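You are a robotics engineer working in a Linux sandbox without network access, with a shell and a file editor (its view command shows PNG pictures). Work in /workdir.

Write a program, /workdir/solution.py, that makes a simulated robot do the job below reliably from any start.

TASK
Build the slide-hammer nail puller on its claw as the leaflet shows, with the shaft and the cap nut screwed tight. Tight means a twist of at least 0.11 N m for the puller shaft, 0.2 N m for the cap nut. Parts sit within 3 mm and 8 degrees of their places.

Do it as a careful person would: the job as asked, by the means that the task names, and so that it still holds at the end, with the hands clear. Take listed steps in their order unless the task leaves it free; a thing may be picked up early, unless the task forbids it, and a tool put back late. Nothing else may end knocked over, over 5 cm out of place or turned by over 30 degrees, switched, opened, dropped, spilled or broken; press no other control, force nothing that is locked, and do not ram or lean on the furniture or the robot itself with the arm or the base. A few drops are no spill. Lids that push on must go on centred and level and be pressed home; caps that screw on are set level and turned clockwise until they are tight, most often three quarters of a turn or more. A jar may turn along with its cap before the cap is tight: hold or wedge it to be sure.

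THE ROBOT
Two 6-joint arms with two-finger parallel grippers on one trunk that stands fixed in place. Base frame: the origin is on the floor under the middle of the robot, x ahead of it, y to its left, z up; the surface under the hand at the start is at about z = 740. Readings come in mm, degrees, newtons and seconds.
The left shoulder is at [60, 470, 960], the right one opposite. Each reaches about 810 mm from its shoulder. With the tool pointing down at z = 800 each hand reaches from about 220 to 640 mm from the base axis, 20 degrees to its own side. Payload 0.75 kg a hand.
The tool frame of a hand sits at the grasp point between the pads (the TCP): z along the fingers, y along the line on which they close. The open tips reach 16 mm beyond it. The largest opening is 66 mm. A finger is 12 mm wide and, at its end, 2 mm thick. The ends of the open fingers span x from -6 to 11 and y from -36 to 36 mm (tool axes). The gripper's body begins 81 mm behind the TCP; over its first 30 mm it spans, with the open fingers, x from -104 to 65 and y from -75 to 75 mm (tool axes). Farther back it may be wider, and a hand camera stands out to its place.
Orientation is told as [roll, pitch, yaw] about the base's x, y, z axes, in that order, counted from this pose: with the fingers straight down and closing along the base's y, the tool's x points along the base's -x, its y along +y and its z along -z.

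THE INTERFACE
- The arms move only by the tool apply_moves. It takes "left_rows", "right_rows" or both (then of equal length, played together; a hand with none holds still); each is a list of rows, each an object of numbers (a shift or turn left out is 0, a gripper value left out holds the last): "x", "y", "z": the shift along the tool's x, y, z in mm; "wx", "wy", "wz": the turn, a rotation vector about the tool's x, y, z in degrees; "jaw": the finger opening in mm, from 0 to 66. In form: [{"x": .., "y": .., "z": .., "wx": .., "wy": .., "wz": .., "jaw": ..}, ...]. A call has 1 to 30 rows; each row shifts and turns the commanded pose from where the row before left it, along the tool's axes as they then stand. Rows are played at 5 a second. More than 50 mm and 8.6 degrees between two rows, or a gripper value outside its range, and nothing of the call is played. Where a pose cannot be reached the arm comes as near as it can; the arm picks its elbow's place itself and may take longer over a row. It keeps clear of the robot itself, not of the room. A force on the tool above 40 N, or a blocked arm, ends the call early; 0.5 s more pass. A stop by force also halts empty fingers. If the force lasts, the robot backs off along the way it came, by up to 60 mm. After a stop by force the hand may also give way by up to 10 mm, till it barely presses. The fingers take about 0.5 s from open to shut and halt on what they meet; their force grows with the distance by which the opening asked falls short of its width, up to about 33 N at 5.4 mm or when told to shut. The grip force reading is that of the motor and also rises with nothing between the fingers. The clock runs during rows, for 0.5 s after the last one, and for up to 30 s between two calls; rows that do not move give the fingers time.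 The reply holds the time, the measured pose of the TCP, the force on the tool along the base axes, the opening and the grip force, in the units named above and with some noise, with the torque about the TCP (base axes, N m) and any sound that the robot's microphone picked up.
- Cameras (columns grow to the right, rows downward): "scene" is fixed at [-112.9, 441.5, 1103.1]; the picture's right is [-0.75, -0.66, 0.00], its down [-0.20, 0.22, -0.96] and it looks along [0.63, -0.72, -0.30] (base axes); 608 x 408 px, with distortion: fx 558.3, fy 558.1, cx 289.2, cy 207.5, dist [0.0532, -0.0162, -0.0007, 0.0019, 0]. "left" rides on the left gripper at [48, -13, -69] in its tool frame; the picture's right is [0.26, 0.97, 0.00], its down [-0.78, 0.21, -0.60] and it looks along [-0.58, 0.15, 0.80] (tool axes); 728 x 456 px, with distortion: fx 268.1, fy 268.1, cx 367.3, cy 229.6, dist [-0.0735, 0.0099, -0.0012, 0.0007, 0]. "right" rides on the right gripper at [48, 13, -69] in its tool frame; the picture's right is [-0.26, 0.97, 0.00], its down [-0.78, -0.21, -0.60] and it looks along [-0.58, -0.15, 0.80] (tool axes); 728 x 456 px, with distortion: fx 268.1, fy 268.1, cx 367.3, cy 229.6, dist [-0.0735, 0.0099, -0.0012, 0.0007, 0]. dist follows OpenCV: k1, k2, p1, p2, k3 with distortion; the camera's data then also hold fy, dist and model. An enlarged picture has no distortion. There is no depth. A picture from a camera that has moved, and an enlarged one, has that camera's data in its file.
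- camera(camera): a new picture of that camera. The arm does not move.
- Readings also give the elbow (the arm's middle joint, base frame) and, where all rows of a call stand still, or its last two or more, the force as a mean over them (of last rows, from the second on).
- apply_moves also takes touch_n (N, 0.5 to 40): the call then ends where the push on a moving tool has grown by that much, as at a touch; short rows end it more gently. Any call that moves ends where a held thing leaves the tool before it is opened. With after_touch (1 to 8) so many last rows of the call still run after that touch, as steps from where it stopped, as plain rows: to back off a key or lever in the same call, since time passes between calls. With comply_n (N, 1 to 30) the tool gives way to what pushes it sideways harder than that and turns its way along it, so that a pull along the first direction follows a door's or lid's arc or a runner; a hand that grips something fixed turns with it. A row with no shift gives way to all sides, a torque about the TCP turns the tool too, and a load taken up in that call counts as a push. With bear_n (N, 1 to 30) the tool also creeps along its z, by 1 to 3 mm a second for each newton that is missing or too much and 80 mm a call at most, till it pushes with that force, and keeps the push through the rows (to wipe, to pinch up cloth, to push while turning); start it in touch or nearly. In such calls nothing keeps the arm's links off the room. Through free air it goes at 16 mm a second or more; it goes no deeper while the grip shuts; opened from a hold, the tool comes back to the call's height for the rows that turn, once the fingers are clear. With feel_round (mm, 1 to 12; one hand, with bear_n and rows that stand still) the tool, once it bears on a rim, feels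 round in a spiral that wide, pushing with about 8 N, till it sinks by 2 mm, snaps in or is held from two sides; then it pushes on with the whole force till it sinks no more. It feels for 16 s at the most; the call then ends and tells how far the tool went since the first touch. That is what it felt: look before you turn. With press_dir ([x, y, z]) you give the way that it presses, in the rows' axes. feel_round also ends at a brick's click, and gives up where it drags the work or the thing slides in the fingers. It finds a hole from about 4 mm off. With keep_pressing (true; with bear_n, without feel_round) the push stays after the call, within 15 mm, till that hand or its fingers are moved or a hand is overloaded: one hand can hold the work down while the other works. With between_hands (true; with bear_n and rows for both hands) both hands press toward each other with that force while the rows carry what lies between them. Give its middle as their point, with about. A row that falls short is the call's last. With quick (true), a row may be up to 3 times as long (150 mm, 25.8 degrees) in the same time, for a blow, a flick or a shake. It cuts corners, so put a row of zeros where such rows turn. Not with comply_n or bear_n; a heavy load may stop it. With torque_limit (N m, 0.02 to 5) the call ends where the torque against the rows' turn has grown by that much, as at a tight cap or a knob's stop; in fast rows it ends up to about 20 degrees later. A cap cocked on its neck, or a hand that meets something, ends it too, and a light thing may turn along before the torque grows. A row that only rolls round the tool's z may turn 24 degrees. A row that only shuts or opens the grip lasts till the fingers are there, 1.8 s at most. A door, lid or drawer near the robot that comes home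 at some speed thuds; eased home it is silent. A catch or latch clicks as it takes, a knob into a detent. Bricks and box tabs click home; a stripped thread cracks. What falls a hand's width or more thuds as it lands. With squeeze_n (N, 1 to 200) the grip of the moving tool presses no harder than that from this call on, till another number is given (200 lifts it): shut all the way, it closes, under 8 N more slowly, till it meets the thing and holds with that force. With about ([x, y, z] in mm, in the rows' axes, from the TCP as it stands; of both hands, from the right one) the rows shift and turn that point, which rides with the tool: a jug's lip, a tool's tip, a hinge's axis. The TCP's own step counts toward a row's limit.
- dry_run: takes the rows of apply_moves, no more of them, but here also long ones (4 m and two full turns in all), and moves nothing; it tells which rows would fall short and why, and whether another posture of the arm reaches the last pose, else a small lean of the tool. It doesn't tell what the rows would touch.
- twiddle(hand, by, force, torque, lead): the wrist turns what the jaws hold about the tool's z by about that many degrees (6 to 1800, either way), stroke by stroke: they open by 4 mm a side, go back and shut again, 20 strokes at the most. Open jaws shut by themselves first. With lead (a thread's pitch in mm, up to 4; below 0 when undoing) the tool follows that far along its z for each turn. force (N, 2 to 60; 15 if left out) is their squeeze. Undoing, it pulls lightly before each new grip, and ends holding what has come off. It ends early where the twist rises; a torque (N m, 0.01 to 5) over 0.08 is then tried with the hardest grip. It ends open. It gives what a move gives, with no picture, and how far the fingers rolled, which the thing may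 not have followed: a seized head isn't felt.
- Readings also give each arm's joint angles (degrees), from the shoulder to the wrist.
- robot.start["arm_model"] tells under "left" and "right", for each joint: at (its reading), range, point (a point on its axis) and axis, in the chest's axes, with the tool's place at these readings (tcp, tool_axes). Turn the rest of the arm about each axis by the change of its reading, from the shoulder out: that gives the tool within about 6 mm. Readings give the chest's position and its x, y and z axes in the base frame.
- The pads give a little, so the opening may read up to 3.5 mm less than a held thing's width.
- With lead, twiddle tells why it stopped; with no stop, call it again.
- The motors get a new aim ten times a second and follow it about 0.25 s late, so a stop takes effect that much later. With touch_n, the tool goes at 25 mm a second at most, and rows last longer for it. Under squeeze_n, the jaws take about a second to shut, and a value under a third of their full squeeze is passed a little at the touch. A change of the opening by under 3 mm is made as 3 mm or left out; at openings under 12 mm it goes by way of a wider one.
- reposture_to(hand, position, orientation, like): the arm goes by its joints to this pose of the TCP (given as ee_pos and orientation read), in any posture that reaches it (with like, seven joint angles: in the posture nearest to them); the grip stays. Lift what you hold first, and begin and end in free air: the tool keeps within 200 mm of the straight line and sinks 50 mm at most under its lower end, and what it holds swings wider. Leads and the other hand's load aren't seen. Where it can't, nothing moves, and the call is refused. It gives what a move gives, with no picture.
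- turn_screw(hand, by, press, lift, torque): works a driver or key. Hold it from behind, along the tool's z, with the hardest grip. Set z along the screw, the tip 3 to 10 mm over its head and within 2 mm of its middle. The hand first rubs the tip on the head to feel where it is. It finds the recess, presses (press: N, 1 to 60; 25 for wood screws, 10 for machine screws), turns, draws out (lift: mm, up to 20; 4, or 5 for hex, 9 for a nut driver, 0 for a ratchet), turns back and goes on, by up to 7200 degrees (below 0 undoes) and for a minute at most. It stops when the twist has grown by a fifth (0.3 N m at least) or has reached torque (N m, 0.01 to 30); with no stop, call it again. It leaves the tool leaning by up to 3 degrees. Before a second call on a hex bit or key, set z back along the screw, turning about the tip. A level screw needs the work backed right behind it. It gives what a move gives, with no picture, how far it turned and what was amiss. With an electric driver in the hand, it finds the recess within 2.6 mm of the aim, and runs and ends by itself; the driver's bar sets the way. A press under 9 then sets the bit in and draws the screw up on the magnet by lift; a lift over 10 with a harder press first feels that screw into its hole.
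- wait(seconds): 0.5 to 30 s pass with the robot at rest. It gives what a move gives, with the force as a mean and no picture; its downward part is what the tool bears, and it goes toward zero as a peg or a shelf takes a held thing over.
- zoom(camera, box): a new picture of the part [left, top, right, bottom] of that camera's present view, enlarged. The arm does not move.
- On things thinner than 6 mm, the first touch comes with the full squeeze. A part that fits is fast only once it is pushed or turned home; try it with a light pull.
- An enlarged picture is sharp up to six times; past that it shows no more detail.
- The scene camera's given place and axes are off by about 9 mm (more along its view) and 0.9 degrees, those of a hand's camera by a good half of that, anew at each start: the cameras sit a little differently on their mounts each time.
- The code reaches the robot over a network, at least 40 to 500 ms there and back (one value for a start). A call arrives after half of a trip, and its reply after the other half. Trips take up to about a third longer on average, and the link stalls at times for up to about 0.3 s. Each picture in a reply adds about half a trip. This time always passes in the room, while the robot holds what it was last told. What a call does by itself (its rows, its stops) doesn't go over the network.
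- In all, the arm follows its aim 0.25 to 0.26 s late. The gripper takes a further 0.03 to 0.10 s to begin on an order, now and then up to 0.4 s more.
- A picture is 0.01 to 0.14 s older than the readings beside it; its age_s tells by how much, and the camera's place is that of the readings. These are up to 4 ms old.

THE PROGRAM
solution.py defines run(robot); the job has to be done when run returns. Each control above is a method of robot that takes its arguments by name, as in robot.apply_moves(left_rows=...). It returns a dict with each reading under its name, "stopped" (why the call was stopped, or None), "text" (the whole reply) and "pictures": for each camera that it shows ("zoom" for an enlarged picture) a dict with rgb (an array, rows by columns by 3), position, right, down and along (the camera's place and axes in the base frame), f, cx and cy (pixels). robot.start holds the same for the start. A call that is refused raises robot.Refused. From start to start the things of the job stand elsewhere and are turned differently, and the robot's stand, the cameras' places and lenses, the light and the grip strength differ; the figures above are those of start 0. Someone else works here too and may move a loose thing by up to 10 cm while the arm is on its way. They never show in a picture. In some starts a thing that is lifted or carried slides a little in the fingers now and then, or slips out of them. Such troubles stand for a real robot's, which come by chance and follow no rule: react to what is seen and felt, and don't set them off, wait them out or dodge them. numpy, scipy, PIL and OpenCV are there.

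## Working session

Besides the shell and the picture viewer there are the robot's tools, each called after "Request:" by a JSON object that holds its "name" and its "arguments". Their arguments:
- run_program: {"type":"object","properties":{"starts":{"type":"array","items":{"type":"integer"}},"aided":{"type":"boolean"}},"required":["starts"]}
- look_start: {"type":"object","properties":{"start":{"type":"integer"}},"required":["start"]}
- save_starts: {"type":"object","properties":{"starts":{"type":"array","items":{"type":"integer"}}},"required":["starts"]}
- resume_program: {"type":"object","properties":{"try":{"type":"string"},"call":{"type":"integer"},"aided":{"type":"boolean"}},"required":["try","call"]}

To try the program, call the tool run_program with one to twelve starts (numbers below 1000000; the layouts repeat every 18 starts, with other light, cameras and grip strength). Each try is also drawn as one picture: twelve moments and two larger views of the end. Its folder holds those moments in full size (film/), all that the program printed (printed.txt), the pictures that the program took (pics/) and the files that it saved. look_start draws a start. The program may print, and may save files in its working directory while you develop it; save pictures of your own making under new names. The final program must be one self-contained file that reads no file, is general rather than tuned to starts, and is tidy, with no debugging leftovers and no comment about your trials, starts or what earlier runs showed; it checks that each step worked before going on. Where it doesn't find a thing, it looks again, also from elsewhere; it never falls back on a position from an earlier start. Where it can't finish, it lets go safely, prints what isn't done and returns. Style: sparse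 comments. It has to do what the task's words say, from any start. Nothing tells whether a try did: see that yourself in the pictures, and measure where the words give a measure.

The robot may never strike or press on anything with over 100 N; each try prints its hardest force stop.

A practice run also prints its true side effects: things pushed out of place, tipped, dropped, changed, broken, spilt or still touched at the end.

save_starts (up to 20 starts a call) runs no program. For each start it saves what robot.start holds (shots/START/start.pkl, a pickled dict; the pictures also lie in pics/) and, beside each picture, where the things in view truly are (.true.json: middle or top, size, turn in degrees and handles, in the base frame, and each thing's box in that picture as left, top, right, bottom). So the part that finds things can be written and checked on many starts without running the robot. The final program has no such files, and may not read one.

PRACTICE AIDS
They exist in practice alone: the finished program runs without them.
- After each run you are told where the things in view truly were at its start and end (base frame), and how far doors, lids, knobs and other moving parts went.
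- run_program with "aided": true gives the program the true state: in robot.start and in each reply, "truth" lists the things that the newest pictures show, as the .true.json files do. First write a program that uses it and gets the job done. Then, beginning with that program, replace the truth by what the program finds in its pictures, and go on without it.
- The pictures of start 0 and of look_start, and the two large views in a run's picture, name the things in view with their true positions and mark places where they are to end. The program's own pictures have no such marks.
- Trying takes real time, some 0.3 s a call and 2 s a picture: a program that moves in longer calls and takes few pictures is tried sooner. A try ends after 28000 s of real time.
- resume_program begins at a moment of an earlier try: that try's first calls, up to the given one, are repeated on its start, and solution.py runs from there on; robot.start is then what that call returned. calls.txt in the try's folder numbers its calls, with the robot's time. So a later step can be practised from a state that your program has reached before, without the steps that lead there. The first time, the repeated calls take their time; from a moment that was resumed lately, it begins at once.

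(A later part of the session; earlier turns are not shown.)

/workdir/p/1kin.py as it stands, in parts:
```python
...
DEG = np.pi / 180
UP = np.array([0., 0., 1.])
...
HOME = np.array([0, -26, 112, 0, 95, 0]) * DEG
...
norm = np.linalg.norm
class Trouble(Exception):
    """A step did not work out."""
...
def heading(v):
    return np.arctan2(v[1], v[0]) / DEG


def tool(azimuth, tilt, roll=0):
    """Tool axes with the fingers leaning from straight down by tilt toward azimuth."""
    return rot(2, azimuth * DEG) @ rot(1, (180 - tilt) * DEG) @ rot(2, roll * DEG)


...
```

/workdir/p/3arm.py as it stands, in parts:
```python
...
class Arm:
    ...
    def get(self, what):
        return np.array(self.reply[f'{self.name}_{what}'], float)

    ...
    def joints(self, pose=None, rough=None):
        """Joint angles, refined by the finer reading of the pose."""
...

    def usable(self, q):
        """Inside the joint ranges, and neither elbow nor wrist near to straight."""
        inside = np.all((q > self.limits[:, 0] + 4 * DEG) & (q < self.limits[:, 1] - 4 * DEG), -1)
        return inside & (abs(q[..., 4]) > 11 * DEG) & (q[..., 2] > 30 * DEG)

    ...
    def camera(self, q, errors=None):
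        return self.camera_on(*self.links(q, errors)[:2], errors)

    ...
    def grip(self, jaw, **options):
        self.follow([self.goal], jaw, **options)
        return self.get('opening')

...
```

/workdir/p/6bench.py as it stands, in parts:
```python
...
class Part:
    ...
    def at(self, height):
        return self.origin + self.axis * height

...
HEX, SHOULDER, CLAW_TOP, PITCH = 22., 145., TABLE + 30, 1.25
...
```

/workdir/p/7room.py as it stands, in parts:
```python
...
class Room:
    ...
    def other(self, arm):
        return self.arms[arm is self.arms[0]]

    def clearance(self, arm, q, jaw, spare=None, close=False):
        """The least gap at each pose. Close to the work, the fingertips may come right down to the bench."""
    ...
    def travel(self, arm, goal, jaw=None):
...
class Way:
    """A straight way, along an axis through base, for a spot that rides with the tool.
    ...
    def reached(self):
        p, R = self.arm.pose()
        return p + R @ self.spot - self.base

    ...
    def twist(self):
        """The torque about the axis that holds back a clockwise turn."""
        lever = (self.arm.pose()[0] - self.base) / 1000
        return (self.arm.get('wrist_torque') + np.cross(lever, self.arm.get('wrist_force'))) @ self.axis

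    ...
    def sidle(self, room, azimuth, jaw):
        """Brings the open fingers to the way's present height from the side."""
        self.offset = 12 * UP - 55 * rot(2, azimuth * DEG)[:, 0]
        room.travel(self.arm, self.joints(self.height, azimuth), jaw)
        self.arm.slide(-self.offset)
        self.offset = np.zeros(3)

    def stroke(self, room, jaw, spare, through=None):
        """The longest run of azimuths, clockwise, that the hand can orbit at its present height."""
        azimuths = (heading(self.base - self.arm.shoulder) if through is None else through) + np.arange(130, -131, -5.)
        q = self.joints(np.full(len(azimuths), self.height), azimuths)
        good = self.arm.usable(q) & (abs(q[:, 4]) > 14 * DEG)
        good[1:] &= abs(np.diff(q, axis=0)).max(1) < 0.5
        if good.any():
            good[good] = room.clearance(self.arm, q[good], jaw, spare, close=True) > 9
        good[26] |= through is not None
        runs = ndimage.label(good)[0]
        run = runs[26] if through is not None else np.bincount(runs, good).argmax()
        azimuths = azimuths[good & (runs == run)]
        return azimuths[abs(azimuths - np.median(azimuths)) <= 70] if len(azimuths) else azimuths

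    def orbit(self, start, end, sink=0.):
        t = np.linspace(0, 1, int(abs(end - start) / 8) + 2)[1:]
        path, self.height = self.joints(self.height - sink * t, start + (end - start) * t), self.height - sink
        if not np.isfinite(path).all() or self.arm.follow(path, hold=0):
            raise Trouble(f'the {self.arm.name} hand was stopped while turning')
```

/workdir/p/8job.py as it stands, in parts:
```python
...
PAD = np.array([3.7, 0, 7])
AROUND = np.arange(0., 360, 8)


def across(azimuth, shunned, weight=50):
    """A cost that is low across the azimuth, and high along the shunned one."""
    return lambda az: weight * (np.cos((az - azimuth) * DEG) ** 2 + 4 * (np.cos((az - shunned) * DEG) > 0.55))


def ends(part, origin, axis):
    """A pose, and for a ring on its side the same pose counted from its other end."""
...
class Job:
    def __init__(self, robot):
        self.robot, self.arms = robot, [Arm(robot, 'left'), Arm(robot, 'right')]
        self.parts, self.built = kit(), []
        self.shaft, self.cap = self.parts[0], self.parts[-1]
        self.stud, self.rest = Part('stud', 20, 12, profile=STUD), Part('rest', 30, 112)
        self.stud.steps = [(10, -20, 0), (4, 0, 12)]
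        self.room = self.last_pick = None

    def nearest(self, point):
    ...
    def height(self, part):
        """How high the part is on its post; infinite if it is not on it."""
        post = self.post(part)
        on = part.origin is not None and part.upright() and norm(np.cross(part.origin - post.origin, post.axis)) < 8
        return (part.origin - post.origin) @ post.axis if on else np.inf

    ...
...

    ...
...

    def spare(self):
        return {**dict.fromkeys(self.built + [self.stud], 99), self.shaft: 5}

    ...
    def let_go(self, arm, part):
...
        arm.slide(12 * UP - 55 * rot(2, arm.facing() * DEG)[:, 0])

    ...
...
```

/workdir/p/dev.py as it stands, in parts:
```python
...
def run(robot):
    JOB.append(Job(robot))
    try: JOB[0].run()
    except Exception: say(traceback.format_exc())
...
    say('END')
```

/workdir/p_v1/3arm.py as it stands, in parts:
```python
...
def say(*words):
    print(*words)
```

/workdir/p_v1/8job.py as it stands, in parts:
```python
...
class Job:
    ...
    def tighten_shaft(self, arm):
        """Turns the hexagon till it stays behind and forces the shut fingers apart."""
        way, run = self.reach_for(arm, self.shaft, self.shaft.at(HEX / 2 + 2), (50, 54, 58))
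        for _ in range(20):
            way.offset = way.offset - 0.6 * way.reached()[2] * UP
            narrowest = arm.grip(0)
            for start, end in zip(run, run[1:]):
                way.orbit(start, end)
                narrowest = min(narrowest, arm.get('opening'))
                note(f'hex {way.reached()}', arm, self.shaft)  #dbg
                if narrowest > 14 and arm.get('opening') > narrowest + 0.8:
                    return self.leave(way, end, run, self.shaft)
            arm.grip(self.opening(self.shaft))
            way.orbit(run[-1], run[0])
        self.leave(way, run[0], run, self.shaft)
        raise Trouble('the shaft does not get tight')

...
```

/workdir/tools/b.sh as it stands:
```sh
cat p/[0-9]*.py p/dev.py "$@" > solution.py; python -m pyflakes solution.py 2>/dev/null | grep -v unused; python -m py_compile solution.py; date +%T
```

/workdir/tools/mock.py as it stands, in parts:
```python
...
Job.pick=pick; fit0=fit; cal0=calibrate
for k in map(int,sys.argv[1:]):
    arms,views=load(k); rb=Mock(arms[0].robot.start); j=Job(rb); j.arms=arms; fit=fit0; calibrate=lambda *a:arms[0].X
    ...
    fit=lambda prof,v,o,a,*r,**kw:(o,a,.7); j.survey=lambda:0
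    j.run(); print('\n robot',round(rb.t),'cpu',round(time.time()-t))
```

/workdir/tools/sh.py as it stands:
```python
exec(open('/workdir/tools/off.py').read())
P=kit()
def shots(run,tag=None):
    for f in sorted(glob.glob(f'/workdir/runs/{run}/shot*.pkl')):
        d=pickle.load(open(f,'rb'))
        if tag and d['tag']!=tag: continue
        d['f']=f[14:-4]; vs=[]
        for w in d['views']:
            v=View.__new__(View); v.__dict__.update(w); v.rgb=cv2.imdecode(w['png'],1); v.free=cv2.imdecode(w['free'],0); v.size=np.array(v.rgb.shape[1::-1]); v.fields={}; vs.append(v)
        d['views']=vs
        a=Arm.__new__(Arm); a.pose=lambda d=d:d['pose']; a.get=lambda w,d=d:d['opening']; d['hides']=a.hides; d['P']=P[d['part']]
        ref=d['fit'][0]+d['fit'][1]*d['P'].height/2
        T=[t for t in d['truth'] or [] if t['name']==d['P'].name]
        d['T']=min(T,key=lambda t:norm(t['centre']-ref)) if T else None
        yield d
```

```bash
    def survey(self):
        """Calibrates the arms and finds the claw, the parts and all that is in the way."""
        views = []
        for shift in (0, 0, 0), (-25, 0, 20), (10, 0, -15):
            views += self.photograph(shift)
            try:
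                self.map_bench(views)
                break
            except Trouble as trouble:
                print(f'Looking again: {trouble}.')
        else:
            raise GiveUp('the claw and the parts were not found')
        for part in sorted(self.parts, key=lambda p: p.origin is None):
            if part.origin is None:
                part.near = self.stud.origin + [-80, -60, 0]
                self.search(part)
            self.room.cut(part.gap(level(TABLE + 6, 3)) < 16 + 0.3 * part.height * part.upright(), TABLE)
        if self.shaft.origin[2] > TABLE + 14:
            self.rest.origin, self.rest.axis = self.shaft.at(31) - 8 * UP, self.shaft.axis
            self.room.cut(self.rest.gap(level(TABLE + 6, 3)) < 16, TABLE)

    def find_shaft(self, views, floor):
        lying = find_lying(self.shaft, views, (TABLE + 20, TABLE + 8), self.room.lower_than(60, 11))
        if lying and lying[0][0] > floor:
            _, self.shaft.origin, self.shaft.axis = lying[0]

    def pictures(self, point, elevation, reach=None, swing=0):
        """Pictures of a point from up to three sides, enlarged if a reach is given."""
        arm, views = self.nearest(point), []
        self.room.travel(self.room.other(arm), HOME)
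        sides = heading(point - arm.shoulder) + swing + np.array([-70, 0, 70])
        for azimuth in sides[::1 if wrap((arm.facing() - sides[1]) * DEG) < 0 else -1]:
            with contextlib.suppress(Trouble):
                self.room.look(arm, point, lambda az: abs(wrap((az - azimuth) * DEG)) / DEG, elevation, jaw=66)
                views.append(arm.zoom(point, reach) if reach else arm.picture())
                if not reach:
                    views[-1].free = arm.free
        return views

    def search(self, part):
        """Looks for a part on its post if it was last near there, then round that place, then over all the bench."""
        post, near = self.post(part), part.near if part.origin is None else part.middle()
        if post.origin is not None and post.upright() and norm((near - post.origin)[:2]) < 45:
            if self.find_on_post(part):
                return
        part.origin, part.near = None, near
        others = [np.array([x, y, TABLE]) for x in (300, 530) for y in (-390, -160, 70, 300)]
        tried = [(p.middle(), p.radius + min(part.radius, part.height / 2) - 5)
                 for p in self.parts + [self.stud] if p.origin is not None and p.upright()]
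        for swing, elevation in (0, 48), (35, 62):
            for place in [np.r_[near[:2], TABLE]] + sorted(others, key=lambda p: norm(p - near)):
                views = self.pictures(place, elevation, swing=swing)
                shot('search', self.nearest(place), part, views, place, UP, 0)  #dbg
                if len(views) > 1:
                    self.identify(part, views, tried)
                if part.origin is not None:
                    return
            tried = [(spot, gap) for spot, gap in tried if spot[2] > TABLE]
        raise GiveUp(f'the {part.name} is nowhere to be seen')

    def identify(self, part, views, tried):
        """Takes a close look at the likeliest spots in the pictures."""
        if part is self.shaft:
            self.find_shaft(views, 0.25)
            if part.origin is not None:
                part.origin, part.axis, share = fit(part.profile, views, part.origin, part.axis, (5, 8, 8), (4, 2))
                shot('lying', views[0].arm, part, views, part.origin, part.axis, share)  #dbg
                part.origin = part.origin if share > 0.3 else None
            return
        standing = [origin * [1, 1, 0] + TABLE * UP for _, origin in find_upright([part], views, avoid=tried, rise=0)]
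        looks = 0
        for spot in standing + blobs(part, views, self.room.lower_than(45, 1)):
            if looks < 3 and all(norm((spot - place)[:2]) > gap for place, gap in tried):
                looks += 1
                tried.append((spot, 12))
                close = self.pictures(spot + part.radius * UP, 40, 20 + np.hypot(part.radius, part.height / 2))
                share, origin, axis = find_resting(part, close, spot)
                shot('resting', self.nearest(spot), part, close, origin, axis, share)  #dbg
                if share > 0.45 and len(close) > 1:
                    part.origin, part.axis = origin, axis
                    return

    def sighted(self, part, views, height, span, hidden=None):
        """Whether the pictures show the part, rather than the bare post, about so high. Notes its place if so."""
        post, r = self.post(part), 6 if height < SHOULDER - 5 else 4
        origin, axis, share = fit(part.profile, views, post.at(height), post.axis, (3, 3, span), hidden=hidden)
        bare = STUD if post is self.stud else [(r, height), (r, min(height + part.height, post.height))]
        foot = origin - (origin - post.origin) @ post.axis * post.axis
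        rival = fit(bare, views, foot, post.axis, (2.5, 2.5, 0), hidden=hidden)[2]
        shot('seated', views[0].arm, part, views, origin, axis, share)  #dbg
        say('sighted', part.name, share, rival, (origin - post.origin) @ post.axis - self.seat(part))  #dbg
        if share > max(0.35, rival):
            part.origin, part.axis = origin, axis
        return share > max(0.35, rival)

    def find_on_post(self, part):
        post = self.post(part)
        part.origin, part.axis = post.at(self.seat(part)), post.axis
        for height in [self.seat(part) + 3] + [SHOULDER] * (part.bore > 5):
            size = min(part.height, 60) / 2
            views = self.pictures(post.at(height + size), 12, 22 + max(size, part.radius))
            if views and self.sighted(part, views, height, 6):
                return True
        part.origin, part.near = None, post.origin
        return False

    def check_seat(self, arm, part):
        """Looks from where the hand is, and if that leaves a doubt, from all sides."""
        post, size = self.post(part), min(part.height, 60) / 2
        views = [arm.zoom(post.at(self.seat(part) + size), 17 + max(size, part.radius))]
        if not (self.sighted(part, views, self.seat(part) + 1, 3.5, arm.hides) and self.seated(part)):
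            if not (self.find_on_post(part) and self.seated(part)):
                raise Trouble(f'the {part.name} is not down in its place')

    def confirm(self, arm, part):
        """Checks and refines the part's place from close above it."""
        if part is self.shaft:
            views = [arm.picture()]
            like = likeness(laid_out(views, part.middle()[2] + 2)[0], part.colour)
            share, middle, angle = match_lying(part, like, part.middle()[:2], heading(part.axis) * DEG, (3, 6, 2))
            axis = rot(2, angle - heading(part.axis) * DEG) @ part.axis
            origin = np.r_[middle, part.middle()[2]] - axis * part.height / 2
        else:
            views = [arm.zoom(part.middle(), part.radius + 14)]
            spans = ((6, 6, 0.5), (0, 0)) if part.upright() else ((6, 0.5, 6), (0, 6))
            origin, axis, share = fit(part.profile, views, part.origin, part.axis, *spans, arm.hides)
        shot('confirm', arm, part, views, origin, axis, share)  #dbg
        if share < (0.15 if part is self.shaft else 0.4):
            raise Trouble(f'the {part.name} is no longer where it was')
        part.origin, part.axis = origin, axis

    # ------------------------------------------------------------ planning

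    def opening(self, part, margin=7):
        return 2 * part.radius + 6 + 2 * min(margin, 7)

    def spare(self):
        return {**dict.fromkeys(self.built + [self.stud], 99), self.shaft: 5}

    def grip_way(self, arm, part, tilt, origin, axis, margin=7):
        """The best way down to a part in this pose, with the fingers at this tilt to its axis.

        Only the shaft is given the part of the margin that is over 7.
        """
        standing = np.sign(axis[2]) * (abs(axis[2]) > 0.7)
        pad = np.array([3.7, 0, 11 if part.height < 15 or part is self.shaft and origin[2] < TABLE + 14 else 8])
        lowest = 1.5 + 5 * np.sin(tilt * DEG) + (16 - pad[2]) * abs(np.cos(tilt * DEG))
        along = 82 if part is self.shaft else max(0.53 * part.height, lowest * abs(standing))
        hover = 28 + (part.height - along if standing else 12 + part.radius)
        along = part.height - along if standing < 0 else along
        stance = frame(standing * UP) if standing else frame(axis) @ rot(2, -90 * DEG)
        swing = 12 if standing else 6
        way = Way(arm, pad, stance @ tool(0, tilt), origin + along * axis, UP, [0, 27, hover], [0, swing, swing])
        way.pose, way.stance, way.along = (origin, axis), stance, along
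        way.grasp = pad - along * tool(0, tilt)[2], tool(0, tilt)
        spare = {self.shaft: min(7 - margin, 0), part: 99, self.room.other(arm): 99, self.rest: 99 * (part is self.shaft)}

        def missed(azimuths):
            return 10 * np.sum(np.cos(np.subtract.outer(azimuths, part.misses) * DEG) > 0.9, -1)
        return way.plan(self.room, AROUND if standing else np.zeros(1), self.opening(part, margin), spare, missed, min(margin, 7))

    def mount_way(self, arm, part, spot, hold, spare=()):
        """The best way down over the stud or the shaft for a part that is held like this."""
        post = self.post(part)
        top = post.height
        if part.bore > 5:
            marks, swings = [self.seat(part), SHOULDER - 6, SHOULDER + 20, top - 4, top + 32], [0, 0, 11, 11, 26]
        else:
            marks, swings = [np.clip(self.seat(part), 4, top - 8), top - 4, top + 32], [0, 0, 15]
        way = Way(arm, spot, hold, post.origin, post.axis, marks, swings)
        sight = heading(post.origin - self.room.other(arm).shoulder)
        spare = {**self.spare(), **dict.fromkeys(spare, 99)}
        return way.plan(self.room, AROUND, self.opening(part), spare, across(sight, sight, 10))

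    def direct_grip(self, part, origin, axis, margin):
        """The best grip from which the same hand can also mount the part, or None."""
        if part is self.shaft:
            tilts = 75, 62
        elif axis[2] < 0.7:
            tilts = 52, 60, 70, 82
        else:
            tilts = (50,) if part.bore > 5 else (48, 38, 26)
        options = []
        for arm, tilt, pose in itertools.product(self.arms, tilts, ends(part, origin, axis)):
            way = self.grip_way(arm, part, tilt, *pose, margin)
            if way.score > -np.inf:
                score = way.score + self.mount_way(arm, part, *way.grasp, [part, self.room.other(arm)]).score
                options.append((score - norm(self.stud.origin - arm.shoulder) / 30, way))
        score, way = max(options, key=lambda option: option[0], default=(-np.inf, None))
        return way if score > -np.inf else None

    def handy(self, part, origin, axis):
        """Whether the part could be taken from there with room to spare once its turn has come."""
        earlier = [(p, p.origin, p.axis) for p in self.parts[:self.parts.index(part)]]
        for p, _, _ in earlier:
            p.origin, p.axis = self.stud.origin if p is self.shaft else None, UP
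        way = self.direct_grip(part, origin, axis, 17)
        for p, *pose in earlier:
            p.origin, p.axis = pose
        return way is not None

    def free_poses(self, part):
        """Poses on the open bench, the handiest first. A part that has fallen over may also be laid on its side."""
        X = level(TABLE + 12, 12).reshape(-1, 3)
        X = X[(X[:, 0] > self.stud.origin[0] - 180) & (norm(X - self.stud.origin, axis=1) < 300)]
        gap = self.room.gap(X)
        order = np.argsort(norm(X - self.nearest(self.stud.origin).shoulder, axis=1) / 15 + abs(X[:, 1]) / 15 - np.minimum(gap, 75))
        places = X[order][gap[order] > 38] - 12 * UP
        if part is not self.shaft:
            yield from ((place, UP) for place in places[:30])
        if part.axis[2] < 0.7:
            for place, axis in itertools.product(places[:30:3], rot(2, np.arange(8) * np.pi / 4)[..., 0]):
                origin = place + part.radius * UP - axis * part.height / 2
                if self.room.gap(origin + np.linspace(0, part.height, 9)[:, None] * axis, {part: 99}).min() > 25:
                    yield origin, axis

    def relay_ways(self, part, margin):
        """A grip, and a way to a free place from which the part can be taken for mounting; or None."""
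        tilts = (10, 20, 30, 40, 48, 55) if part.axis[2] > 0.7 else (140, 144) if part.upright() else (50, 55, 70, 90, 115)
        grips = [(self.grip_way(arm, part, tilt, *pose, margin), tilt)
                 for arm in self.arms for tilt in tilts for pose in ends(part, part.origin, part.axis)]
        grips = sorted((g for g in grips if g[0].score > -np.inf), key=lambda g: -g[0].score)
        for pose in self.free_poses(part) if grips else ():
            pairs = ((way, self.grip_way(way.arm, part, tilt, *pose)) for way, tilt in grips)
            pair = next((pair for pair in pairs if pair[1].score > -np.inf), None)
            if pair and self.handy(part, *pose):
                return pair
        return None

    # ------------------------------------------------------------ handling

    def make_room(self, arm, point):
        other = self.room.other(arm)
        p = other.pose()[0]
        if norm((p - point)[:2]) < 230 or norm((p - self.stud.origin)[:2]) < 110 or p[2] < TABLE + 220:
            self.room.travel(other, HOME)

    def come_down(self, way):
        way.go(14, 15, 0.9, 0.8)
        way.go(3.5, 3.5, 0.6, 0.4)
        way.go(0)
        if way.reached()[2] > 1.3:
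            way.go(-min(way.reached()[2], 4))

    def pick(self, way, part):
        arm, self.last_pick, (part.origin, part.axis) = way.arm, way, way.pose
        self.make_room(arm, way.base)
        way.begin(self.room, way.jaw)
        self.confirm(arm, part)
        way.base, way.pose = part.at(way.along), (part.origin, part.axis)
        self.come_down(way)
        width = arm.grip(0, squeeze_n=part.squeeze)
        if not -6 < width - (12 if part is self.shaft else 2 * part.radius) < 2:
            note('missed', arm, part)  #dbg
            arm.release(way.jaw)
            way.go(way.marks[-1], 80, 0)
            part.misses.append(way.azimuth)
            raise Trouble(f'the fingers missed the {part.name}')
        arm.take(part, part.origin, part.axis, centred=True)
        note('picked', arm, part)  #dbg
        way.go(way.marks[-1] + 10, 80, 0)
        if part.heavy:
            arm.bias = np.clip(arm.goal - arm.q, -2 * DEG, 2 * DEG)

    def put_down(self, way, part):
        arm, (origin, axis) = way.arm, way.pose
        way.spot, way.hold, way.base = part.spot, way.stance @ part.hold, origin
        self.make_room(arm, origin)
        way.begin(self.room)
        self.come_down(way)
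        way.go(way.height - 2)
        part.origin, part.axis = np.r_[arm.held()[0][:2], origin[2]], axis
        arm.release(way.jaw)
        way.go(way.marks[-1], 80, 0)
        self.confirm(arm, part)

    def relay(self, part, margin=7):
        """Moves the part to a better place. False if there is no way to."""
        ways = self.relay_ways(part, margin)
        if ways:
            say('relay', part.name, ways[0].pose, ways[1].pose)  #dbg
            self.pick(ways[0], part)
            self.put_down(ways[1], part)
        return bool(ways)

    def fetch(self, part):
        """Takes the part up in a grip fit for mounting and returns the arm."""
        for margin in 7, 2, 7:
            way = self.direct_grip(part, part.origin, part.axis, 17) or self.direct_grip(part, part.origin, part.axis, margin)
            if way:
                self.pick(way, part)
                return way.arm
            if not self.relay(part, margin):
                foot = part.middle()[2] - (part.height / 2 if part.upright() else part.radius)
                self.room.cut((part.gap(level(foot, 3)) < 28) & (self.room.heights < TABLE + 35), foot - 3)
        raise Trouble(f'no hand can get at the {part.name}')

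    def measure(self, way, part, views, sideways):
        """Sees how the held part lies in the fingers now. False if the pictures do not show it."""
        arm, slant = way.arm, 7 if part is self.shaft else 12
        steady, shifted = (fit(part.profile, views, *arm.held(), (wide, wide, deep), (lean, lean), arm.hides)
                           for wide, deep, lean in ((sideways, 9, 2), (1.5 * sideways, 17, slant)))
        origin, axis, share = shifted if shifted[2] > steady[2] + 0.06 else steady
        shot('align', arm, part, views, origin, axis, share)  #dbg
        if share > 0.3:
            arm.take(part, origin, axis)
            way.spot, way.hold = part.spot, part.hold
        return share > 0.3

    def align(self, way, part, swing):
        """Measures the held part and the tip that it goes on. False if either is not seen."""
        arm, other, post = way.arm, self.room.other(way.arm), self.post(part)
        tip, facing, size = post.at(post.height), arm.facing(), min(part.height, 70) / 2
        first = self.room.look(other, tip, across(facing + swing, facing), 10)
        views = [other.zoom(tip + (4 + size) * UP, 24 + size)]
        if post is self.stud:
            self.room.look(other, tip, across(first, facing), 10)
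        views.append((other if post is self.stud else arm).zoom(tip + (4 + size) * UP, 24 + size))
        bare = max(self.seat(part), post.height - 45)
        profile = STUD if post is self.stud else [(4, bare)] + [corner for corner in ROD if corner[1] > bare]
        foot, _, share = fit(profile, views, post.origin, post.axis, (5 + abs(swing) / 10,) * 2 + (2,), hidden=arm.hides)
        say('post', share, foot - post.origin, foot + post.axis * post.height - self.stud.origin)  #dbg
        if share < 0.27 or not self.measure(way, part, views, 5):
            return False
        tip = foot + post.axis * post.height
        if post is self.shaft:
            post.axis = unit(tip - post.origin)
        post.origin = tip - post.axis * post.height
        way.base, way.axis = post.origin, post.axis
        return True

    def thread(self, way, part):
        """Brings the held part's bore down over the tip of its post."""
        top, swings = self.post(part).height, itertools.cycle((0, 30, -30))
        swing, other = next(swings), self.room.other(way.arm)
        for _ in range(7):
            way.go(top + 17, 15, 0.9, 0.8)
            way.go(top + 10, 3.5, 0.6, 0.5)
            before = way.reached()
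            if not self.align(way, part, swing):
                swing = next(swings)
            elif norm(way.reached() - before) < 2.5:
                way.go(top + 3, 3.5, 0.6, 0.3)
                if part.bore:
                    if way.go(max(top - 11, self.seat(part)), 3.5, 0.5, give=4.5):
                        return
                else:
                    depth = top - self.seat(part) - part.thread
                    way.go(top - depth - 3, 3, 0.5, give=4.5)
                    if part is self.shaft:
                        self.measure(way, part, [other.zoom(self.stud.at(30), 50)], 1.5)
                    note(f'threaded {way.reached()}', way.arm, part)  #dbg
                    if way.reached() @ way.axis < top - depth + 3:
                        return
            way.go(top + 32, 30, 0)
        raise Trouble(f'the {part.name} does not go on')

    def bring(self, part):
        """Fetches the part and sets it over the tip of its post."""
        arm = self.fetch(part)
        way = self.mount_way(arm, part, part.spot, part.hold)
        if way.score == -np.inf:
            self.room.travel(self.room.other(arm), HOME)
            way = self.mount_way(arm, part, part.spot, part.hold)
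        if way.score == -np.inf:
            raise Trouble(f'the {part.name} cannot be brought to its place')
        say('mount', part.name, arm.name, way.azimuth, way.swings, way.bend, round(way.score, 1))  #dbg
        way.begin(self.room)
        self.thread(way, part)
        return way

    def take_again(self, part):
        """Grips a ring that has caught on the shaft."""
        arm, height = self.nearest(part.origin), self.height(part)
        self.room.travel(self.room.other(arm), HOME)
        way = self.mount_way(arm, part, PAD + 2 * UP - 0.6 * part.height * tool(0, 50)[2], tool(0, 50), [part])
        if way.score == -np.inf:
            raise Trouble(f'no hand can get at the {part.name}')
        way.base, way.height = part.origin - height * way.axis, height + 10
        way.sidle(self.room, way.bearing(), way.jaw)
        way.go(height, 3.5, 0.7, 0.6)
        arm.grip(0, squeeze_n=part.squeeze)
        arm.take(part, part.origin, part.axis, centred=True)
        way.spot, way.hold, way.base = part.spot, part.hold, self.shaft.origin
        return way

    def slide_down(self, way, part):
        seat = self.seat(part)
        if part.bore > 5 and way.height > SHOULDER - 8:
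            for attempt in range(7):
                way.go(SHOULDER + 20, 15, 0.3, 0.3, give=9)
                way.go(SHOULDER + 4, 4, 0.5, 0.3)
                if way.go(SHOULDER - 10, 3.5, 0.4, give=4.5):
                    break
                say('SHOULDER', attempt)  #dbg
                way.base = self.shaft.origin + rot(2, 2.4 * attempt)[:, 0] * (1 + 0.15 * attempt)
            else:
                raise Trouble(f'the {part.name} catches on the shoulder of the shaft')
            way.base = self.shaft.origin
        if way.height > seat + 12:
            way.go(seat + 9, 12, 0.3, 0.2, give=9)
        way.go(seat - 2, 4, 0.3, give=6)
        if way.reached() @ way.axis > seat + 1.5:
            way.go(way.height - 3, 4, 0)
        note(f'down {way.reached() - seat * way.axis}', way.arm, part)  #dbg

    def let_go(self, arm, part):
        arm.release(self.opening(part))
        arm.slide(12 * UP - 55 * rot(2, arm.facing() * DEG)[:, 0])

    def free_hands(self, part):
        """Puts back what is held, unless it is on its post, and takes the fingers away from the post."""
        post = self.post(part)
        for arm in self.arms:
            if arm.load and post.gap(arm.held()[0]) > 0:
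                self.put_down(self.last_pick, part)
            elif post.origin is not None and norm((arm.pose()[0] - post.origin)[:2]) < 40:
                self.let_go(arm, part)

    # ------------------------------------------------------------ screwing

    def start_thread(self, way, part):
        """Turns the held part back as far as the arm can go, then clockwise into its thread, and lets go."""
        self.room.travel(self.room.other(way.arm), HOME)
        post, now = self.post(part), way.bearing()
        run = way.stroke(self.room, way.jaw, self.spare(), now)
        way.orbit(now, run[0])
        way.orbit(run[0], run[-1], 0.5)
        note('started', way.arm, part)  #dbg
        part.origin, part.axis = post.at(self.seat(part) + part.thread - (run[0] - run[-1]) / 360 * PITCH), post.axis
        way.arm.release(way.jaw)
        way.orbit(run[-1], now, -2)
        self.let_go(way.arm, part)

    def reach_for(self, part, along, tilts):
        """Puts the open fingers round the mounted part, in the posture that gives the longest stroke."""
        arm, jaw, options = self.nearest(part.origin), self.opening(part), []
        self.room.travel(self.room.other(arm), HOME)
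        for tilt, bend in itertools.product(tilts, (1, -1)):
            way = Way(arm, PAD, tool(0, tilt), part.at(along), self.shaft.axis, [0], [0])
            way.bend = bend
            options.append((way, way.stroke(self.room, jaw, {**self.spare(), part: 99 if part is self.cap else 5})))
        way, run = max(options, key=lambda option: len(option[1]))
        if len(run) < 4:
            raise Trouble(f'there is no room to turn the {part.name}')
        way.sidle(self.room, np.median(run), jaw)
        say('reach', part.name, way.bend, round(heading(way.hold[[2, 0], 2] * [-1, 1])), run[0], run[-1], way.reached())  #dbg
        way.orbit(np.median(run), run[0])
        return way, run[0], run[-1]

    def screw(self, part, along, width, tilts, step, twist, degrees):
        """Turns the part clockwise, stroke by stroke, till it resists with the twist. False if it does not."""
        way, first, last = self.reach_for(part, along, tilts)
        arm, firm = way.arm, 0
        marks = np.linspace(first, last, int((first - last) / step + 1.9))
        frictions = []  # of the arm itself, felt on a stroke with open fingers
        for start, end in zip(marks, marks[1:]):
            way.offset = way.offset - 0.3 * (way.reached()[2] - way.height) * UP
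            way.orbit(start, end)
            frictions.append(way.twist())
        frictions, log = ndimage.median_filter(frictions, 3, mode='mirror'), []
        say('friction', (100 * frictions).round())  #dbg
        while degrees > 0 and firm < 2:
            way.orbit(end, first)
            way.offset = way.offset - 0.5 * (way.reached()[2] - way.height) * UP
            if abs(arm.grip(0, squeeze_n=200) - width) > 4:
                raise Trouble(f'the fingers missed the {part.name}')
            gripped = way.reached()
            for start, end, friction in zip(marks, marks[1:], frictions):
                sink = np.clip(self.height(part) - self.seat(part), 0, (start - end) / 360 * PITCH)
                way.orbit(start, end, sink)
                part.origin, degrees = part.at(-sink), degrees - (start - end)
                firm = firm + 1 if way.twist() - friction > twist else 0
                log.append(round(100 * (way.twist() - friction)))  #dbg
                if firm == 2 or degrees <= 0 or norm((way.reached() - gripped)[:2]) > 8:
                    break
            note(f'stroke {log} {gripped} {way.reached()}', arm, part); log = []  #dbg
            arm.grip(self.opening(part))
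        way.orbit(end, (first + last) / 2)
        self.let_go(arm, part)
        return firm == 2

    # ------------------------------------------------------------ the steps

    def set_out(self, part):
        """Moves a part now if the standing shaft would be in the way of getting it later."""
        if not self.handy(part, part.origin, part.axis):
            self.relay(part)

    def add_ring(self, part):
        if not self.seated(part):
            way = self.bring(part) if self.height(part) == np.inf else self.take_again(part)
            self.slide_down(way, part)
            self.let_go(way.arm, part)
            self.check_seat(way.arm, part)

    def add_screwed(self, part):
        if self.height(part) == np.inf:
            self.start_thread(self.bring(part), part)
        if part is self.shaft:
            if self.height(part) > 1:
                self.screw(part, 100, 11.5, (55, 65, 75, 85), 24, 0.08, self.height(part) / PITCH * 360)
            tight = self.screw(part, HEX / 2 + 2, 17.5, (50, 54, 58), 5, 0.17, 900)
        else:
            tight = self.screw(part, 9, 27, (48, 54, 60, 90), 14, 0.24, 2900)
        self.check_seat(self.nearest(part.origin), part)
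        if not tight:
            raise Trouble(f'the {part.name} does not get tight')

    def persist(self, step, part):
        """Does a step. After a mishap it frees the hands, finds the part anew and goes on from there."""
        for attempt in range(9):
            try:
                if attempt:
                    self.free_hands(part)
                    self.search(part)
                return step(part)
            except (Trouble, self.robot.Refused) as trouble:
                print(f'Trying again: {trouble}.')
        raise GiveUp(f'all tries with the {part.name} failed')

    def finish(self):
        """Sets down whatever is still held and takes both hands clear."""
        for arm in self.arms:
            with contextlib.suppress(Trouble):
                if arm.load:
                    self.free_hands(arm.load)
            with contextlib.suppress(Trouble):
                if arm.load:
                    arm.slide((TABLE - arm.held()[0][2]) * UP, touch_n=8)
                    self.let_go(arm, arm.load or self.cap)
        for arm in self.arms if self.room else ():
            with contextlib.suppress(Trouble):
                self.free_hands(self.cap if self.built else self.shaft)
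                self.room.travel(arm, HOME)

    def run(self):
        try:
            self.survey()
            for part in self.parts[1:]:
                self.persist(self.set_out, part)
            for part in self.parts:
                self.persist(self.add_ring if part.bore else self.add_screwed, part)
                part.origin, part.axis = self.post(part).at(self.seat(part)), self.post(part).axis
                self.built.append(part)
            print('The nail puller is built, with the shaft and the cap nut tight.')
        except (GiveUp, Trouble, self.robot.Refused) as reason:
            print(f'Stopped: {reason}. Not done:', ', '.join(part.name for part in self.parts[len(self.built):]))
        finally:
            self.finish()


def run(robot):
    Job(robot).run()
E
python - <<'E'
def sub(f, pairs):
    s=open(f).read()
    for a,b in pairs:
        assert s.count(a)==1,(f,a,s.count(a))
        s=s.replace(a,b)
    open(f,'w').write(s)
sub('/workdir/p/1kin.py',[('import itertools','import contextlib\nimport itertools')])
sub('/workdir/p/6bench.py',[("        return None\n    return box","        raise Trouble('the plate of the claw is not seen')\n    return box"),
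('"""Middle and corners of the blue','"""Middle, size and turn of the blue'),
("    return [shaft,\n","    cap = Part('cap nut', 28, 20, 0, (-.44, -.14, .28), [(0, 0), (13, 0), (14, 1), (14, 16), (10.75, 20), (0, 20)])\n    shaft.thread, cap.thread = 5., 7.  # how far they go down as they are screwed on\n    return [shaft,\n"),
("Part('brass ferrule', *ferrule),\n            Part('cap nut', 28, 20, 0, (-.44, -.14, .28), [(0, 0), (13, 0), (14, 1), (14, 16), (10.75, 20), (0, 20)])]","Part('brass ferrule', *ferrule), cap]")])
sub('/workdir/p/8job.py',[("        frictions, log = ndimage.median_filter(frictions, 3, mode='mirror'), []\n        say('friction', (100 * frictions).round())  #dbg","        frictions = ndimage.median_filter(frictions, 3, mode='mirror')\n        say('friction', (100 * frictions).round()); log = []  #dbg")])
sub('/workdir/p/dev.py',[("def run(robot):","print = lambda *w: say('PRINT', *w)\ndef hook(arm): pass\ndef run(robot):"),("; print('EXC')",""),
("    say('END')","    a = JOB[0].arms[1]\n    say('END')")])
s=open('/workdir/tools/mock.py').read()
s=s.replace("Job.height_on_shaft=lambda s,a,p,e,sp=3:e","Job.check_seat=lambda s,a,p:None; Way.twist=lambda w:(0.5 if w.arm.jaw==0 and j.height(w.arm.robot.part)<j.seat(w.arm.robot.part)+.01 else 0)")
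s=s.replace("t=time.time(); j.survey(views);","t=time.time(); j.photograph=lambda s:views; j.survey();").replace("j.survey=lambda v:0; j.photograph=lambda:0","j.survey=lambda:0")
s=s.replace("def __init__(s,start)","class Refused(Exception): pass\n    def __init__(s,start)").replace("import copy","del print")
s=s.replace("def note(*a): pass","def note(*a): pass\ndef hook(*a): pass")
open('/workdir/tools/mock.py','w').write(s)
s=open('/workdir/tools/off.py').read().replace("say=print","del print; say=print"); open('/workdir/tools/off.py','w').write(s)
s=open('/workdir/tools/mock.py').read().replace("del print\n",""); open('/workdir/tools/mock.py','w').write(s)
E
sh tools/b.sh; time sh tools/mk.sh
```

```text
08:28:13

 0 survey 28 [ 453 -152 770 ] | rubber20 | rubber20 | stopr40 | stopr40 | puller15 @32 re -1 55 108 -31 ; re -1 50 108 -31 ; | anvilr50 @0 | rubber50 @0 | slidir50 @0 | stopr26 @32 | brassr26 @32 | leathr26 @32 | whiter26 @32 | leathr26 @32 | brassr26 @32 | cap nr26 @32 re -1 90 108 -31 ;The nail puller is built, with the shaft and the cap nut tight robot 1146 cpu 10
 1 survey 27 [453 -98 770] | leathr30 | leathr30 | puller15 @32 re -1 65 113 -26 ; re -1 50 128 -11 ; | anvilr50 @8 | rubbel50 @336 | slidir50 @8 | stopr26 @40 | brassr38 @32 | leathr26 @40 | whiter26 @40 | leathr26 @32 | brassl48 @312 | cap nr26 @32 re -1 90 113 -26 ;The nail puller is built, with the shaft and the cap nut tight robot 1116 cpu 8
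 3 survey 25 [452 -96 770] | puller15 @40 re -1 65 113 -26 ; re -1 50 98 -36 ; | anvilr50 @8 | rubber50 @8 R 13 [44 13] (2, 72); | slidir50 @8 | stopr26 @32 | brassr26 @32 | leathr26 @32 | whiter26 @32 | leathr26 @32 | brassr26 @32 | cap nr26 @32 re -1 90 113 -26 ;The nail puller is built, with the shaft and the cap nut tight robot 1080 cpu 8
 5 survey 27 [ 452 -101 770] | anvilr10 | anvilr10 | brassr20 | brassr20 | puller15 @32 re -1 65 113 -26 ; re -1 50 113 -26 ; | anvilr50 @8 | rubber50 @8 | slidir50 @8 | stopr26 @40 | brassr26 @40 | leathr26 @40 | whiter26 @40 | leathl48 @312 R 14 [31 34] (2, 24); | brassr26 @40 | cap nr26 @40 re 1 48 108 -26 ;The nail puller is built, with the shaft and the cap nut tight robot 1174 cpu 11
 7 survey 27 [ 446 -104 770] | anvilr20 | anvilr20 | puller15 @32 re -1 55 113 -26 ; re -1 50 113 -26 ; | anvilr50 @0 | rubber50 @0 | slidir50 @8 | stopr48 @16 | brassr26 @40 | leathl48 @312 | whiter26 @32 | leathr38 @40 | brassr26 @32 | cap nr26 @32 re 1 48 113 -26 ;The nail puller is built, with the shaft and the cap nut tight robot 1127 cpu 8
 9 survey 28 [ 449 -153 770] | leathr30 | leathr30 | puller15 @32 re -1 55 109 -30 ; re -1 50 109 -30 ; | anvilr50 @0 | rubber50 @0 | slidir50 @0 | stopr38 @16 | brassr26 @32 | leathr26 @32 | whiter26 @32 | leathr26 @32 | brassr26 @32 | cap nr26 @32 re 1 48 109 -30 ;The nail puller is built, with the shaft and the cap nut tight robot 1128 cpu 9
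 11 survey 25 [ 446 -100 770] | rubber30 | rubber30 | puller15 @32 re -1 65 113 -26 ; re 1 50 18 -51 ; | anvilr50 @0 | rubber50 @0 | slidir50 @8 | stopl48 @312 | brassr26 @32 | leathl48 @312 | whiter26 @32 | leathr26 @32 R 7 [38 7] (3, 51); | brassr40 R 9 [ 9 28] (3, 42); | brassr40 | brassr26 @32 | cap nr26 @32 re 1 48 113 -26 ;The nail puller is built, with the shaft and the cap nut tight robot 1168 cpu 10
 13 survey 26 [ 452 -102 770] | anvilr10 | anvilr10 | rubber10 | rubber10 | puller15 @32 re -1 65 113 -26 ; re 1 50 23 -51 ; | anvilr50 @0 | rubber50 @0 | slidir50 @8 | stopr26 @32 | brassl48 @312 | leathr26 @32 | whiter26 @32 | leathl48 @312 | brassr38 @32 | cap nr26 @32 re 1 48 113 -26 ;The nail puller is built, with the shaft and the cap nut tight robot 1135 cpu 9
 15 survey 27 [550 2 770] | anvill10 | anvill10 | whitel20 | whitel20 | puller15 @48 re -1 75 6 -93 ; re 1 50 -3 -28 ; | anvill50 @288 | rubber50 @72 | slidil50 @288 | stopl48 @304 | brassr48 @48 | leathl48 @304 | whitel48 @312 | leathl48 @304 | brassr48 @56 | cap nl48 @304 re -1 90 6 -98 ;The nail puller is built, with the shaft and the cap nut tight robot 1188 cpu 6
 16 survey 29 [508 -50 770] | puller15 @48 re -1 65 113 -26 ; re 1 50 108 83 ; | anvill50 @336 | rubbel50 @336 | slidir50 @16 | stopl48 @320 | brassr38 @40 | leathl48 @320 | whiter38 @40 | leathr38 @40 | brassr38 @40 | cap nr38 @40 re -1 90 113 -26 ;The nail puller is built, with the shaft and the cap nut tight robot 1083 cpu 5
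real	2m59.437s
user	5m42.467s
sys	0m7.402s
```

```bash
cd /workdir; cat > /tmp/t4.py <<'E'
import sys
src=open('/workdir/tools/mock.py').read()
pre,post=src.split("for k in map(int")
exec(pre)
class Done(Exception): pass
r0=Job.reach_for
def rf(s,part,along,tilts):
    if along<50:
        for arm in s.arms: arm.q=arm.goal=HOME.copy()
        for arm in s.arms:
          for tilt in (30,38,44,50,56):
            for bend in (1,-1):
                way=Way(arm,PAD,tool(0,tilt),part.at(along+1),UP,[0],[0]); way.bend=bend
                az=heading(way.base-arm.shoulder)+np.arange(130,-131,-5.); q=way.joints(np.zeros(len(az)),az); ok=arm.usable(q)&(abs(q[:,4])>14*DEG)
                g=np.full(len(az),np.nan); g[ok]=s.room.clearance(arm,q[ok],38,{**s.spare(),part:5},close=True)
                print('\n',arm.name[0],tilt,f'{bend:2d}',''.join('_' if not np.isfinite(qq).all() else 's' if abs(qq[4])<14*DEG else 'e' if qq[2]<30*DEG else 'L' if not o else '#' if x>9 else str(int(max(x,0))) for qq,o,x in zip(q,ok,g)),end='')
        raise Done
    return r0(s,part,along,tilts)
Job.reach_for=rf; Job.finish=lambda s:0
exec("for k in map(int"+post.replace("j.run();","\n    try: j.run()\n    except Done: pass\n    0;"))
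E
(python /tmp/t4.py 15 > /tmp/o1 & python /tmp/t4.py 16 > /tmp/o2; wait); cat /tmp/o1 /tmp/o2 | cut -c1-120
```

```text
START 15 survey 29 [550.2   2.4 770.2]
 | anvil l 10 | anvil l 10 | white l 20 | white l 20 | pulle r 15  mount puller shaft right 48.0 [ -0.  -0. -15.] -1 33.
 l 30  1 ___________________eL00000000000Le___________________
 l 30 -1 ___________________eL0000LLLL000Le___________________
 l 38  1 _________________eL333333333333333Le_________________
 l 38 -1 _________________eL3333333LL333333Le_________________
 l 44  1 ________________eL33333333333333333Le________________
 l 44 -1 ________________eL33333333L33333333Le________________
 l 50  1 ________________LL######sssss######LL________________
 l 50 -1 ________________LL######sssss######LL________________
 l 56  1 _______________eLL######sssss#####8LLe_______________
 l 56 -1 _______________eLL######sssss#####8LLe_______________
 r 30  1 ____________________eL000000000Le____________________
 r 30 -1 ____________________eL00LLLL000Le____________________
 r 38  1 _________________eL333333333333333Le_________________
 r 38 -1 _________________eL333333LL3333333Le_________________
 r 44  1 _________________L33333333333333333L_________________
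 r 44 -1 _________________L33333333L33333333L_________________
 r 50  1 ________________LL#######sss#######LL________________
 r 50 -1 ________________LL######sssss######LL________________
 r 56  1 ________________LL######sssss######LL________________
 r 56 -1 ________________LL######sssss######LL________________
 robot 326 cpu 2

START 16 survey 28 [508.4 -50.  770.6]
 | pulle r 15  mount puller shaft right 48.0 [ -0.  -0. -15.] -1 35.6;  reach puller shaft -1 65 113.1 -26.9 [0. 0. 0.];
 l 30  1 _____________________eL0000000LL_____________________
 l 30 -1 _____________________eL00LLLL0LL_____________________
 l 38  1 __________________LL3333333333333LL__________________
 l 38 -1 __________________LL333333LL33333LL__________________
 l 44  1 _________________LL333333333333333LL_________________
 l 44 -1 _________________LL3333333L3333333LL_________________
 l 50  1 ________________eL88#####ssss######Le________________
 l 50 -1 ________________eL88####sssss######Le________________
 l 56  1 ________________LL005###sssss######LL________________
 l 56 -1 ________________LL005###sssss######LL________________
 r 30  1 ___________L00000000000000000000000000000L___________
 r 30 -1 ___________L000000000000LLL00000000000000L___________
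 r 38  1 ___________L33333333333333333333333333333L___________
 r 38 -1 ___________L3333333333333sss3333333333333L___________
 r 44  1 ___________L333333333333sssss333333333333L___________
 r 44 -1 ___________L33333333333sssssss33333333333L___________
 r 50  1 ___________LL######88888sssss00000#8888#LL___________
 r 50 -1 ___________LL######8888ssssss00000#8888#LL___________
 r 56  1 ___________LL#####70000400L000000030000#LL___________
 r 56 -1 ___________LL#####700004000000000030000#LL___________
 robot 230 cpu 2
```

```bash
cd /workdir; cat > tools/sub.py <<'E'
def sub(f, pairs):
    f='/workdir/'+f; s=open(f).read()
    for a,b in pairs:
        assert s.count(a)==1,(f,a,s.count(a))
        s=s.replace(a,b)
    open(f,'w').write(s)
def between(f,a,b,new):
    f='/workdir/'+f; s=open(f).read(); assert s.count(a)==1,(a,s.count(a)); i=s.index(a); j=s.index(b,i); open(f,'w').write(s[:i]+new+s[j:])
E
python - <<'E'
exec(open('/workdir/tools/sub.py').read())
sub('p/1kin.py',[('import itertools\n','import itertools\nfrom collections import namedtuple\n')])
sub('p/3arm.py',[('def usable(self, q):','def usable(self, q, bent=11):'),('> 11 * DEG) & (q[..., 2]','> bent * DEG) & (q[..., 2]')])
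sub('p/7room.py',[('def stroke(self, room, jaw, spare, through=None):','def stroke(self, room, jaw, spare, bent=14, through=None):'),
("good = self.arm.usable(q) & (abs(q[:, 4]) > 14 * DEG)","good = self.arm.usable(q, bent)"),("max(1) < 0.5\n","max(1) < 0.7\n"),("close=True) > 9","close=True) > 8")])
sub('p/8job.py',[("AROUND = np.arange(0., 360, 8)\n","""AROUND = np.arange(0., 360, 8)

# How to turn a part: where and how wide the fingers hold it, the tilts and least wrist bends to choose from,
# the stroke that is enough, the degrees between readings, and the twist or the spread of the fingers that means tight.
Hold = namedtuple('Hold', 'along width tilts bents stroke step twist spread')
BY_ROD = Hold(100, 11.5, (55, 65, 75, 85), (14,), 140, 24, 0.08, np.inf)
BY_HEXAGON = Hold(15, 17.5, (50, 55, 60, 64, 68), (14, 7), 70, 5, 0.17, 0.8)
BY_CAP = Hold(9, 27, (48, 54, 60, 90), (14,), 140, 14, 0.24, np.inf)
"""),("self.spare(), now)","self.spare(), through=now)"),
("        self.room = self.last_pick = None\n","        self.room, self.last_pick, self.stroke_ends = None, None, []\n")])
between('p/8job.py',"    def reach_for(","        arm, firm = way.arm, 0",'''    def reach_for(self, part, hold):
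        """Puts the open fingers round the mounted part, in the posture that gives the best stroke."""
        jaw, options = self.opening(part), []
        for arm, tilt, bend, bent in itertools.product(self.arms, hold.tilts, (1, -1), hold.bents):
            way = Way(arm, PAD, tool(0, tilt), part.at(hold.along), self.shaft.axis, [0], [0])
            way.bend = bend
            run = way.stroke(self.room, jaw, {**self.spare(), part: 99 if part is self.cap else 5, self.room.other(arm): 99}, bent)
            if len(run) > 4:
                worth = min(np.ptp(run), hold.stroke) + bent - tilt / 8 - norm(part.origin - arm.shoulder) / 20
                if hold is BY_HEXAGON and np.ptp(run) < 55:  # a short stroke that failed is next tried on another phase of the flats
                    worth -= 15 * np.cos(6 * (run[-1] - np.array(self.stroke_ends)) * DEG).sum()
                options.append((worth, way, run))
        if not options:
            raise Trouble(f'there is no room to turn the {part.name}')
        _, way, run = max(options, key=lambda option: option[0])
        self.room.travel(self.room.other(way.arm), HOME)
        way.sidle(self.room, run[len(run) // 3], jaw)
        say('reach', part.name, way.arm.name, way.bend, round(heading(way.hold[[2, 0], 2] * [-1, 1])), run[0], run[-1], way.reached())  #dbg
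        way.orbit(run[len(run) // 3], run[0])
        return way, run[0], run[-1]

    def screw(self, part, hold, degrees):
        """Turns the part clockwise, stroke by stroke, till it is tight. False if it is not after so many degrees."""
        way, first, last = self.reach_for(part, hold)
''')
sub('p/8job.py',[("/ step + 1.9","/ hold.step + 1.9"),
("""            if abs(arm.grip(0, squeeze_n=200) - width) > 4:
""","""            narrowest = arm.grip(0, squeeze_n=200)
            if abs(narrowest - hold.width) > 4:
"""),
("""                firm = firm + 1 if way.twist() - friction > twist else 0
                log.append(round(100 * (way.twist() - friction)))  #dbg
""","""                narrowest = min(narrowest, arm.get('opening'))
                resists = way.twist() - friction > hold.twist or arm.get('opening') - narrowest > hold.spread
                firm = firm + 1 if resists else 0
                log.append(round(100 * (way.twist() - friction)) + (0 if hold is not BY_HEXAGON else 1j * arm.get('opening')))  #dbg
"""),
("""        way.orbit(end, (first + last) / 2)
        self.let_go(arm, part)
        return firm == 2
""","""        way.orbit(end, (2 * first + last) / 3)
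        self.let_go(arm, part)
        self.stroke_ends += [last] * (hold is BY_HEXAGON)
        return arm, firm == 2
"""),('''till it is tight. False if it is not after so many degrees."""''','''by up to so many degrees. Returns the arm and whether it got tight."""''')])
between('p/8job.py',"        if part is self.shaft:\n            if self.height(part) > 1","        if not tight:",'''        if part is self.shaft and self.height(part) > 1:
            self.screw(part, BY_ROD, self.height(part) / PITCH * 360 + 300)
        arm, tight = self.screw(part, BY_HEXAGON, 200) if part is self.shaft else self.screw(part, BY_CAP, 2900)
        self.check_seat(arm, part)
''')
E
sh tools/b.sh; sh tools/mk.sh | grep -o ' re [^;]*;\|^ [0-9]* survey\|built\|Stop.*\|Try[^.]*' | tr -d '\n' | sed 's/built/\n/g'
```

```text
08:33:54
 0 survey re right -1 55 108 -31; re right 1 50 148 48; re right 1 48 103 -31;
 1 survey re right -1 65 113 -26; re right 1 50 138 48; re right 1 48 108 -26;
 3 survey re right -1 65 113 -26; re right 1 50 33 -51; re right 1 48 108 -26;
 5 survey re right -1 65 113 -26; re right 1 50 138 48; re right 1 48 108 -26;
 7 survey re right -1 55 113 -26; re right 1 50 138 48; re right 1 48 113 -26;
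 9 survey re right -1 55 109 -30; re right 1 50 149 44; re right 1 48 109 -30;
 11 survey re right -1 65 113 -26; re right 1 50 18 -51; re right 1 48 113 -26;
 13 survey re right -1 65 113 -26; re right 1 50 23 -51; re right 1 48 113 -26;
 15 survey re left -1 75 6 -93; re right -1 64 83 3; re left -1 90 6 -98;
 16 survey re right -1 65 113 -26; re left -1 64 -24 -89; re right -1 90 113 -26;
```

```bash
cd /workdir; python - <<'E'
exec(open('/workdir/tools/sub.py').read())
sub('p/dev.py',[("    a = JOB[0].arms[1]\n","""    if 'truth' in robot.start:
        names = {p.name for p in JOB[0].parts}
        T = robot.camera(camera='scene')['truth']; S = robot.start['truth']
        say('FINAL', [(t['name'][:4], *[int(c) for c in t['centre']], t.get('tilt')) for t in sorted(T, key=lambda t: t['centre'][2]) if t['name'] in names], 'claw', [t['centre'] for t in S + T if t['name'].endswith('claw')])
""")])
E
cat > tools/sum.sh <<'E'
# usage: sh tools/sum.sh 018
for d in /workdir/runs/$1_start*; do echo "== ${d##*/} $(tail -1 $d/log.txt)"; grep -E 'PRINT|OFF|Traceback|Error| arm stopped|SHOULDER|FINAL' $d/log.txt | grep -v 'is built\|held thing left' | sed "s/PRINT //; s/Trying again: the //; s/  */ /g; s/[(',]//g" | cut -c1-${2:-260} | head -${3:-12}; done
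E
sh tools/b.sh
```

```text
08:37:16
```

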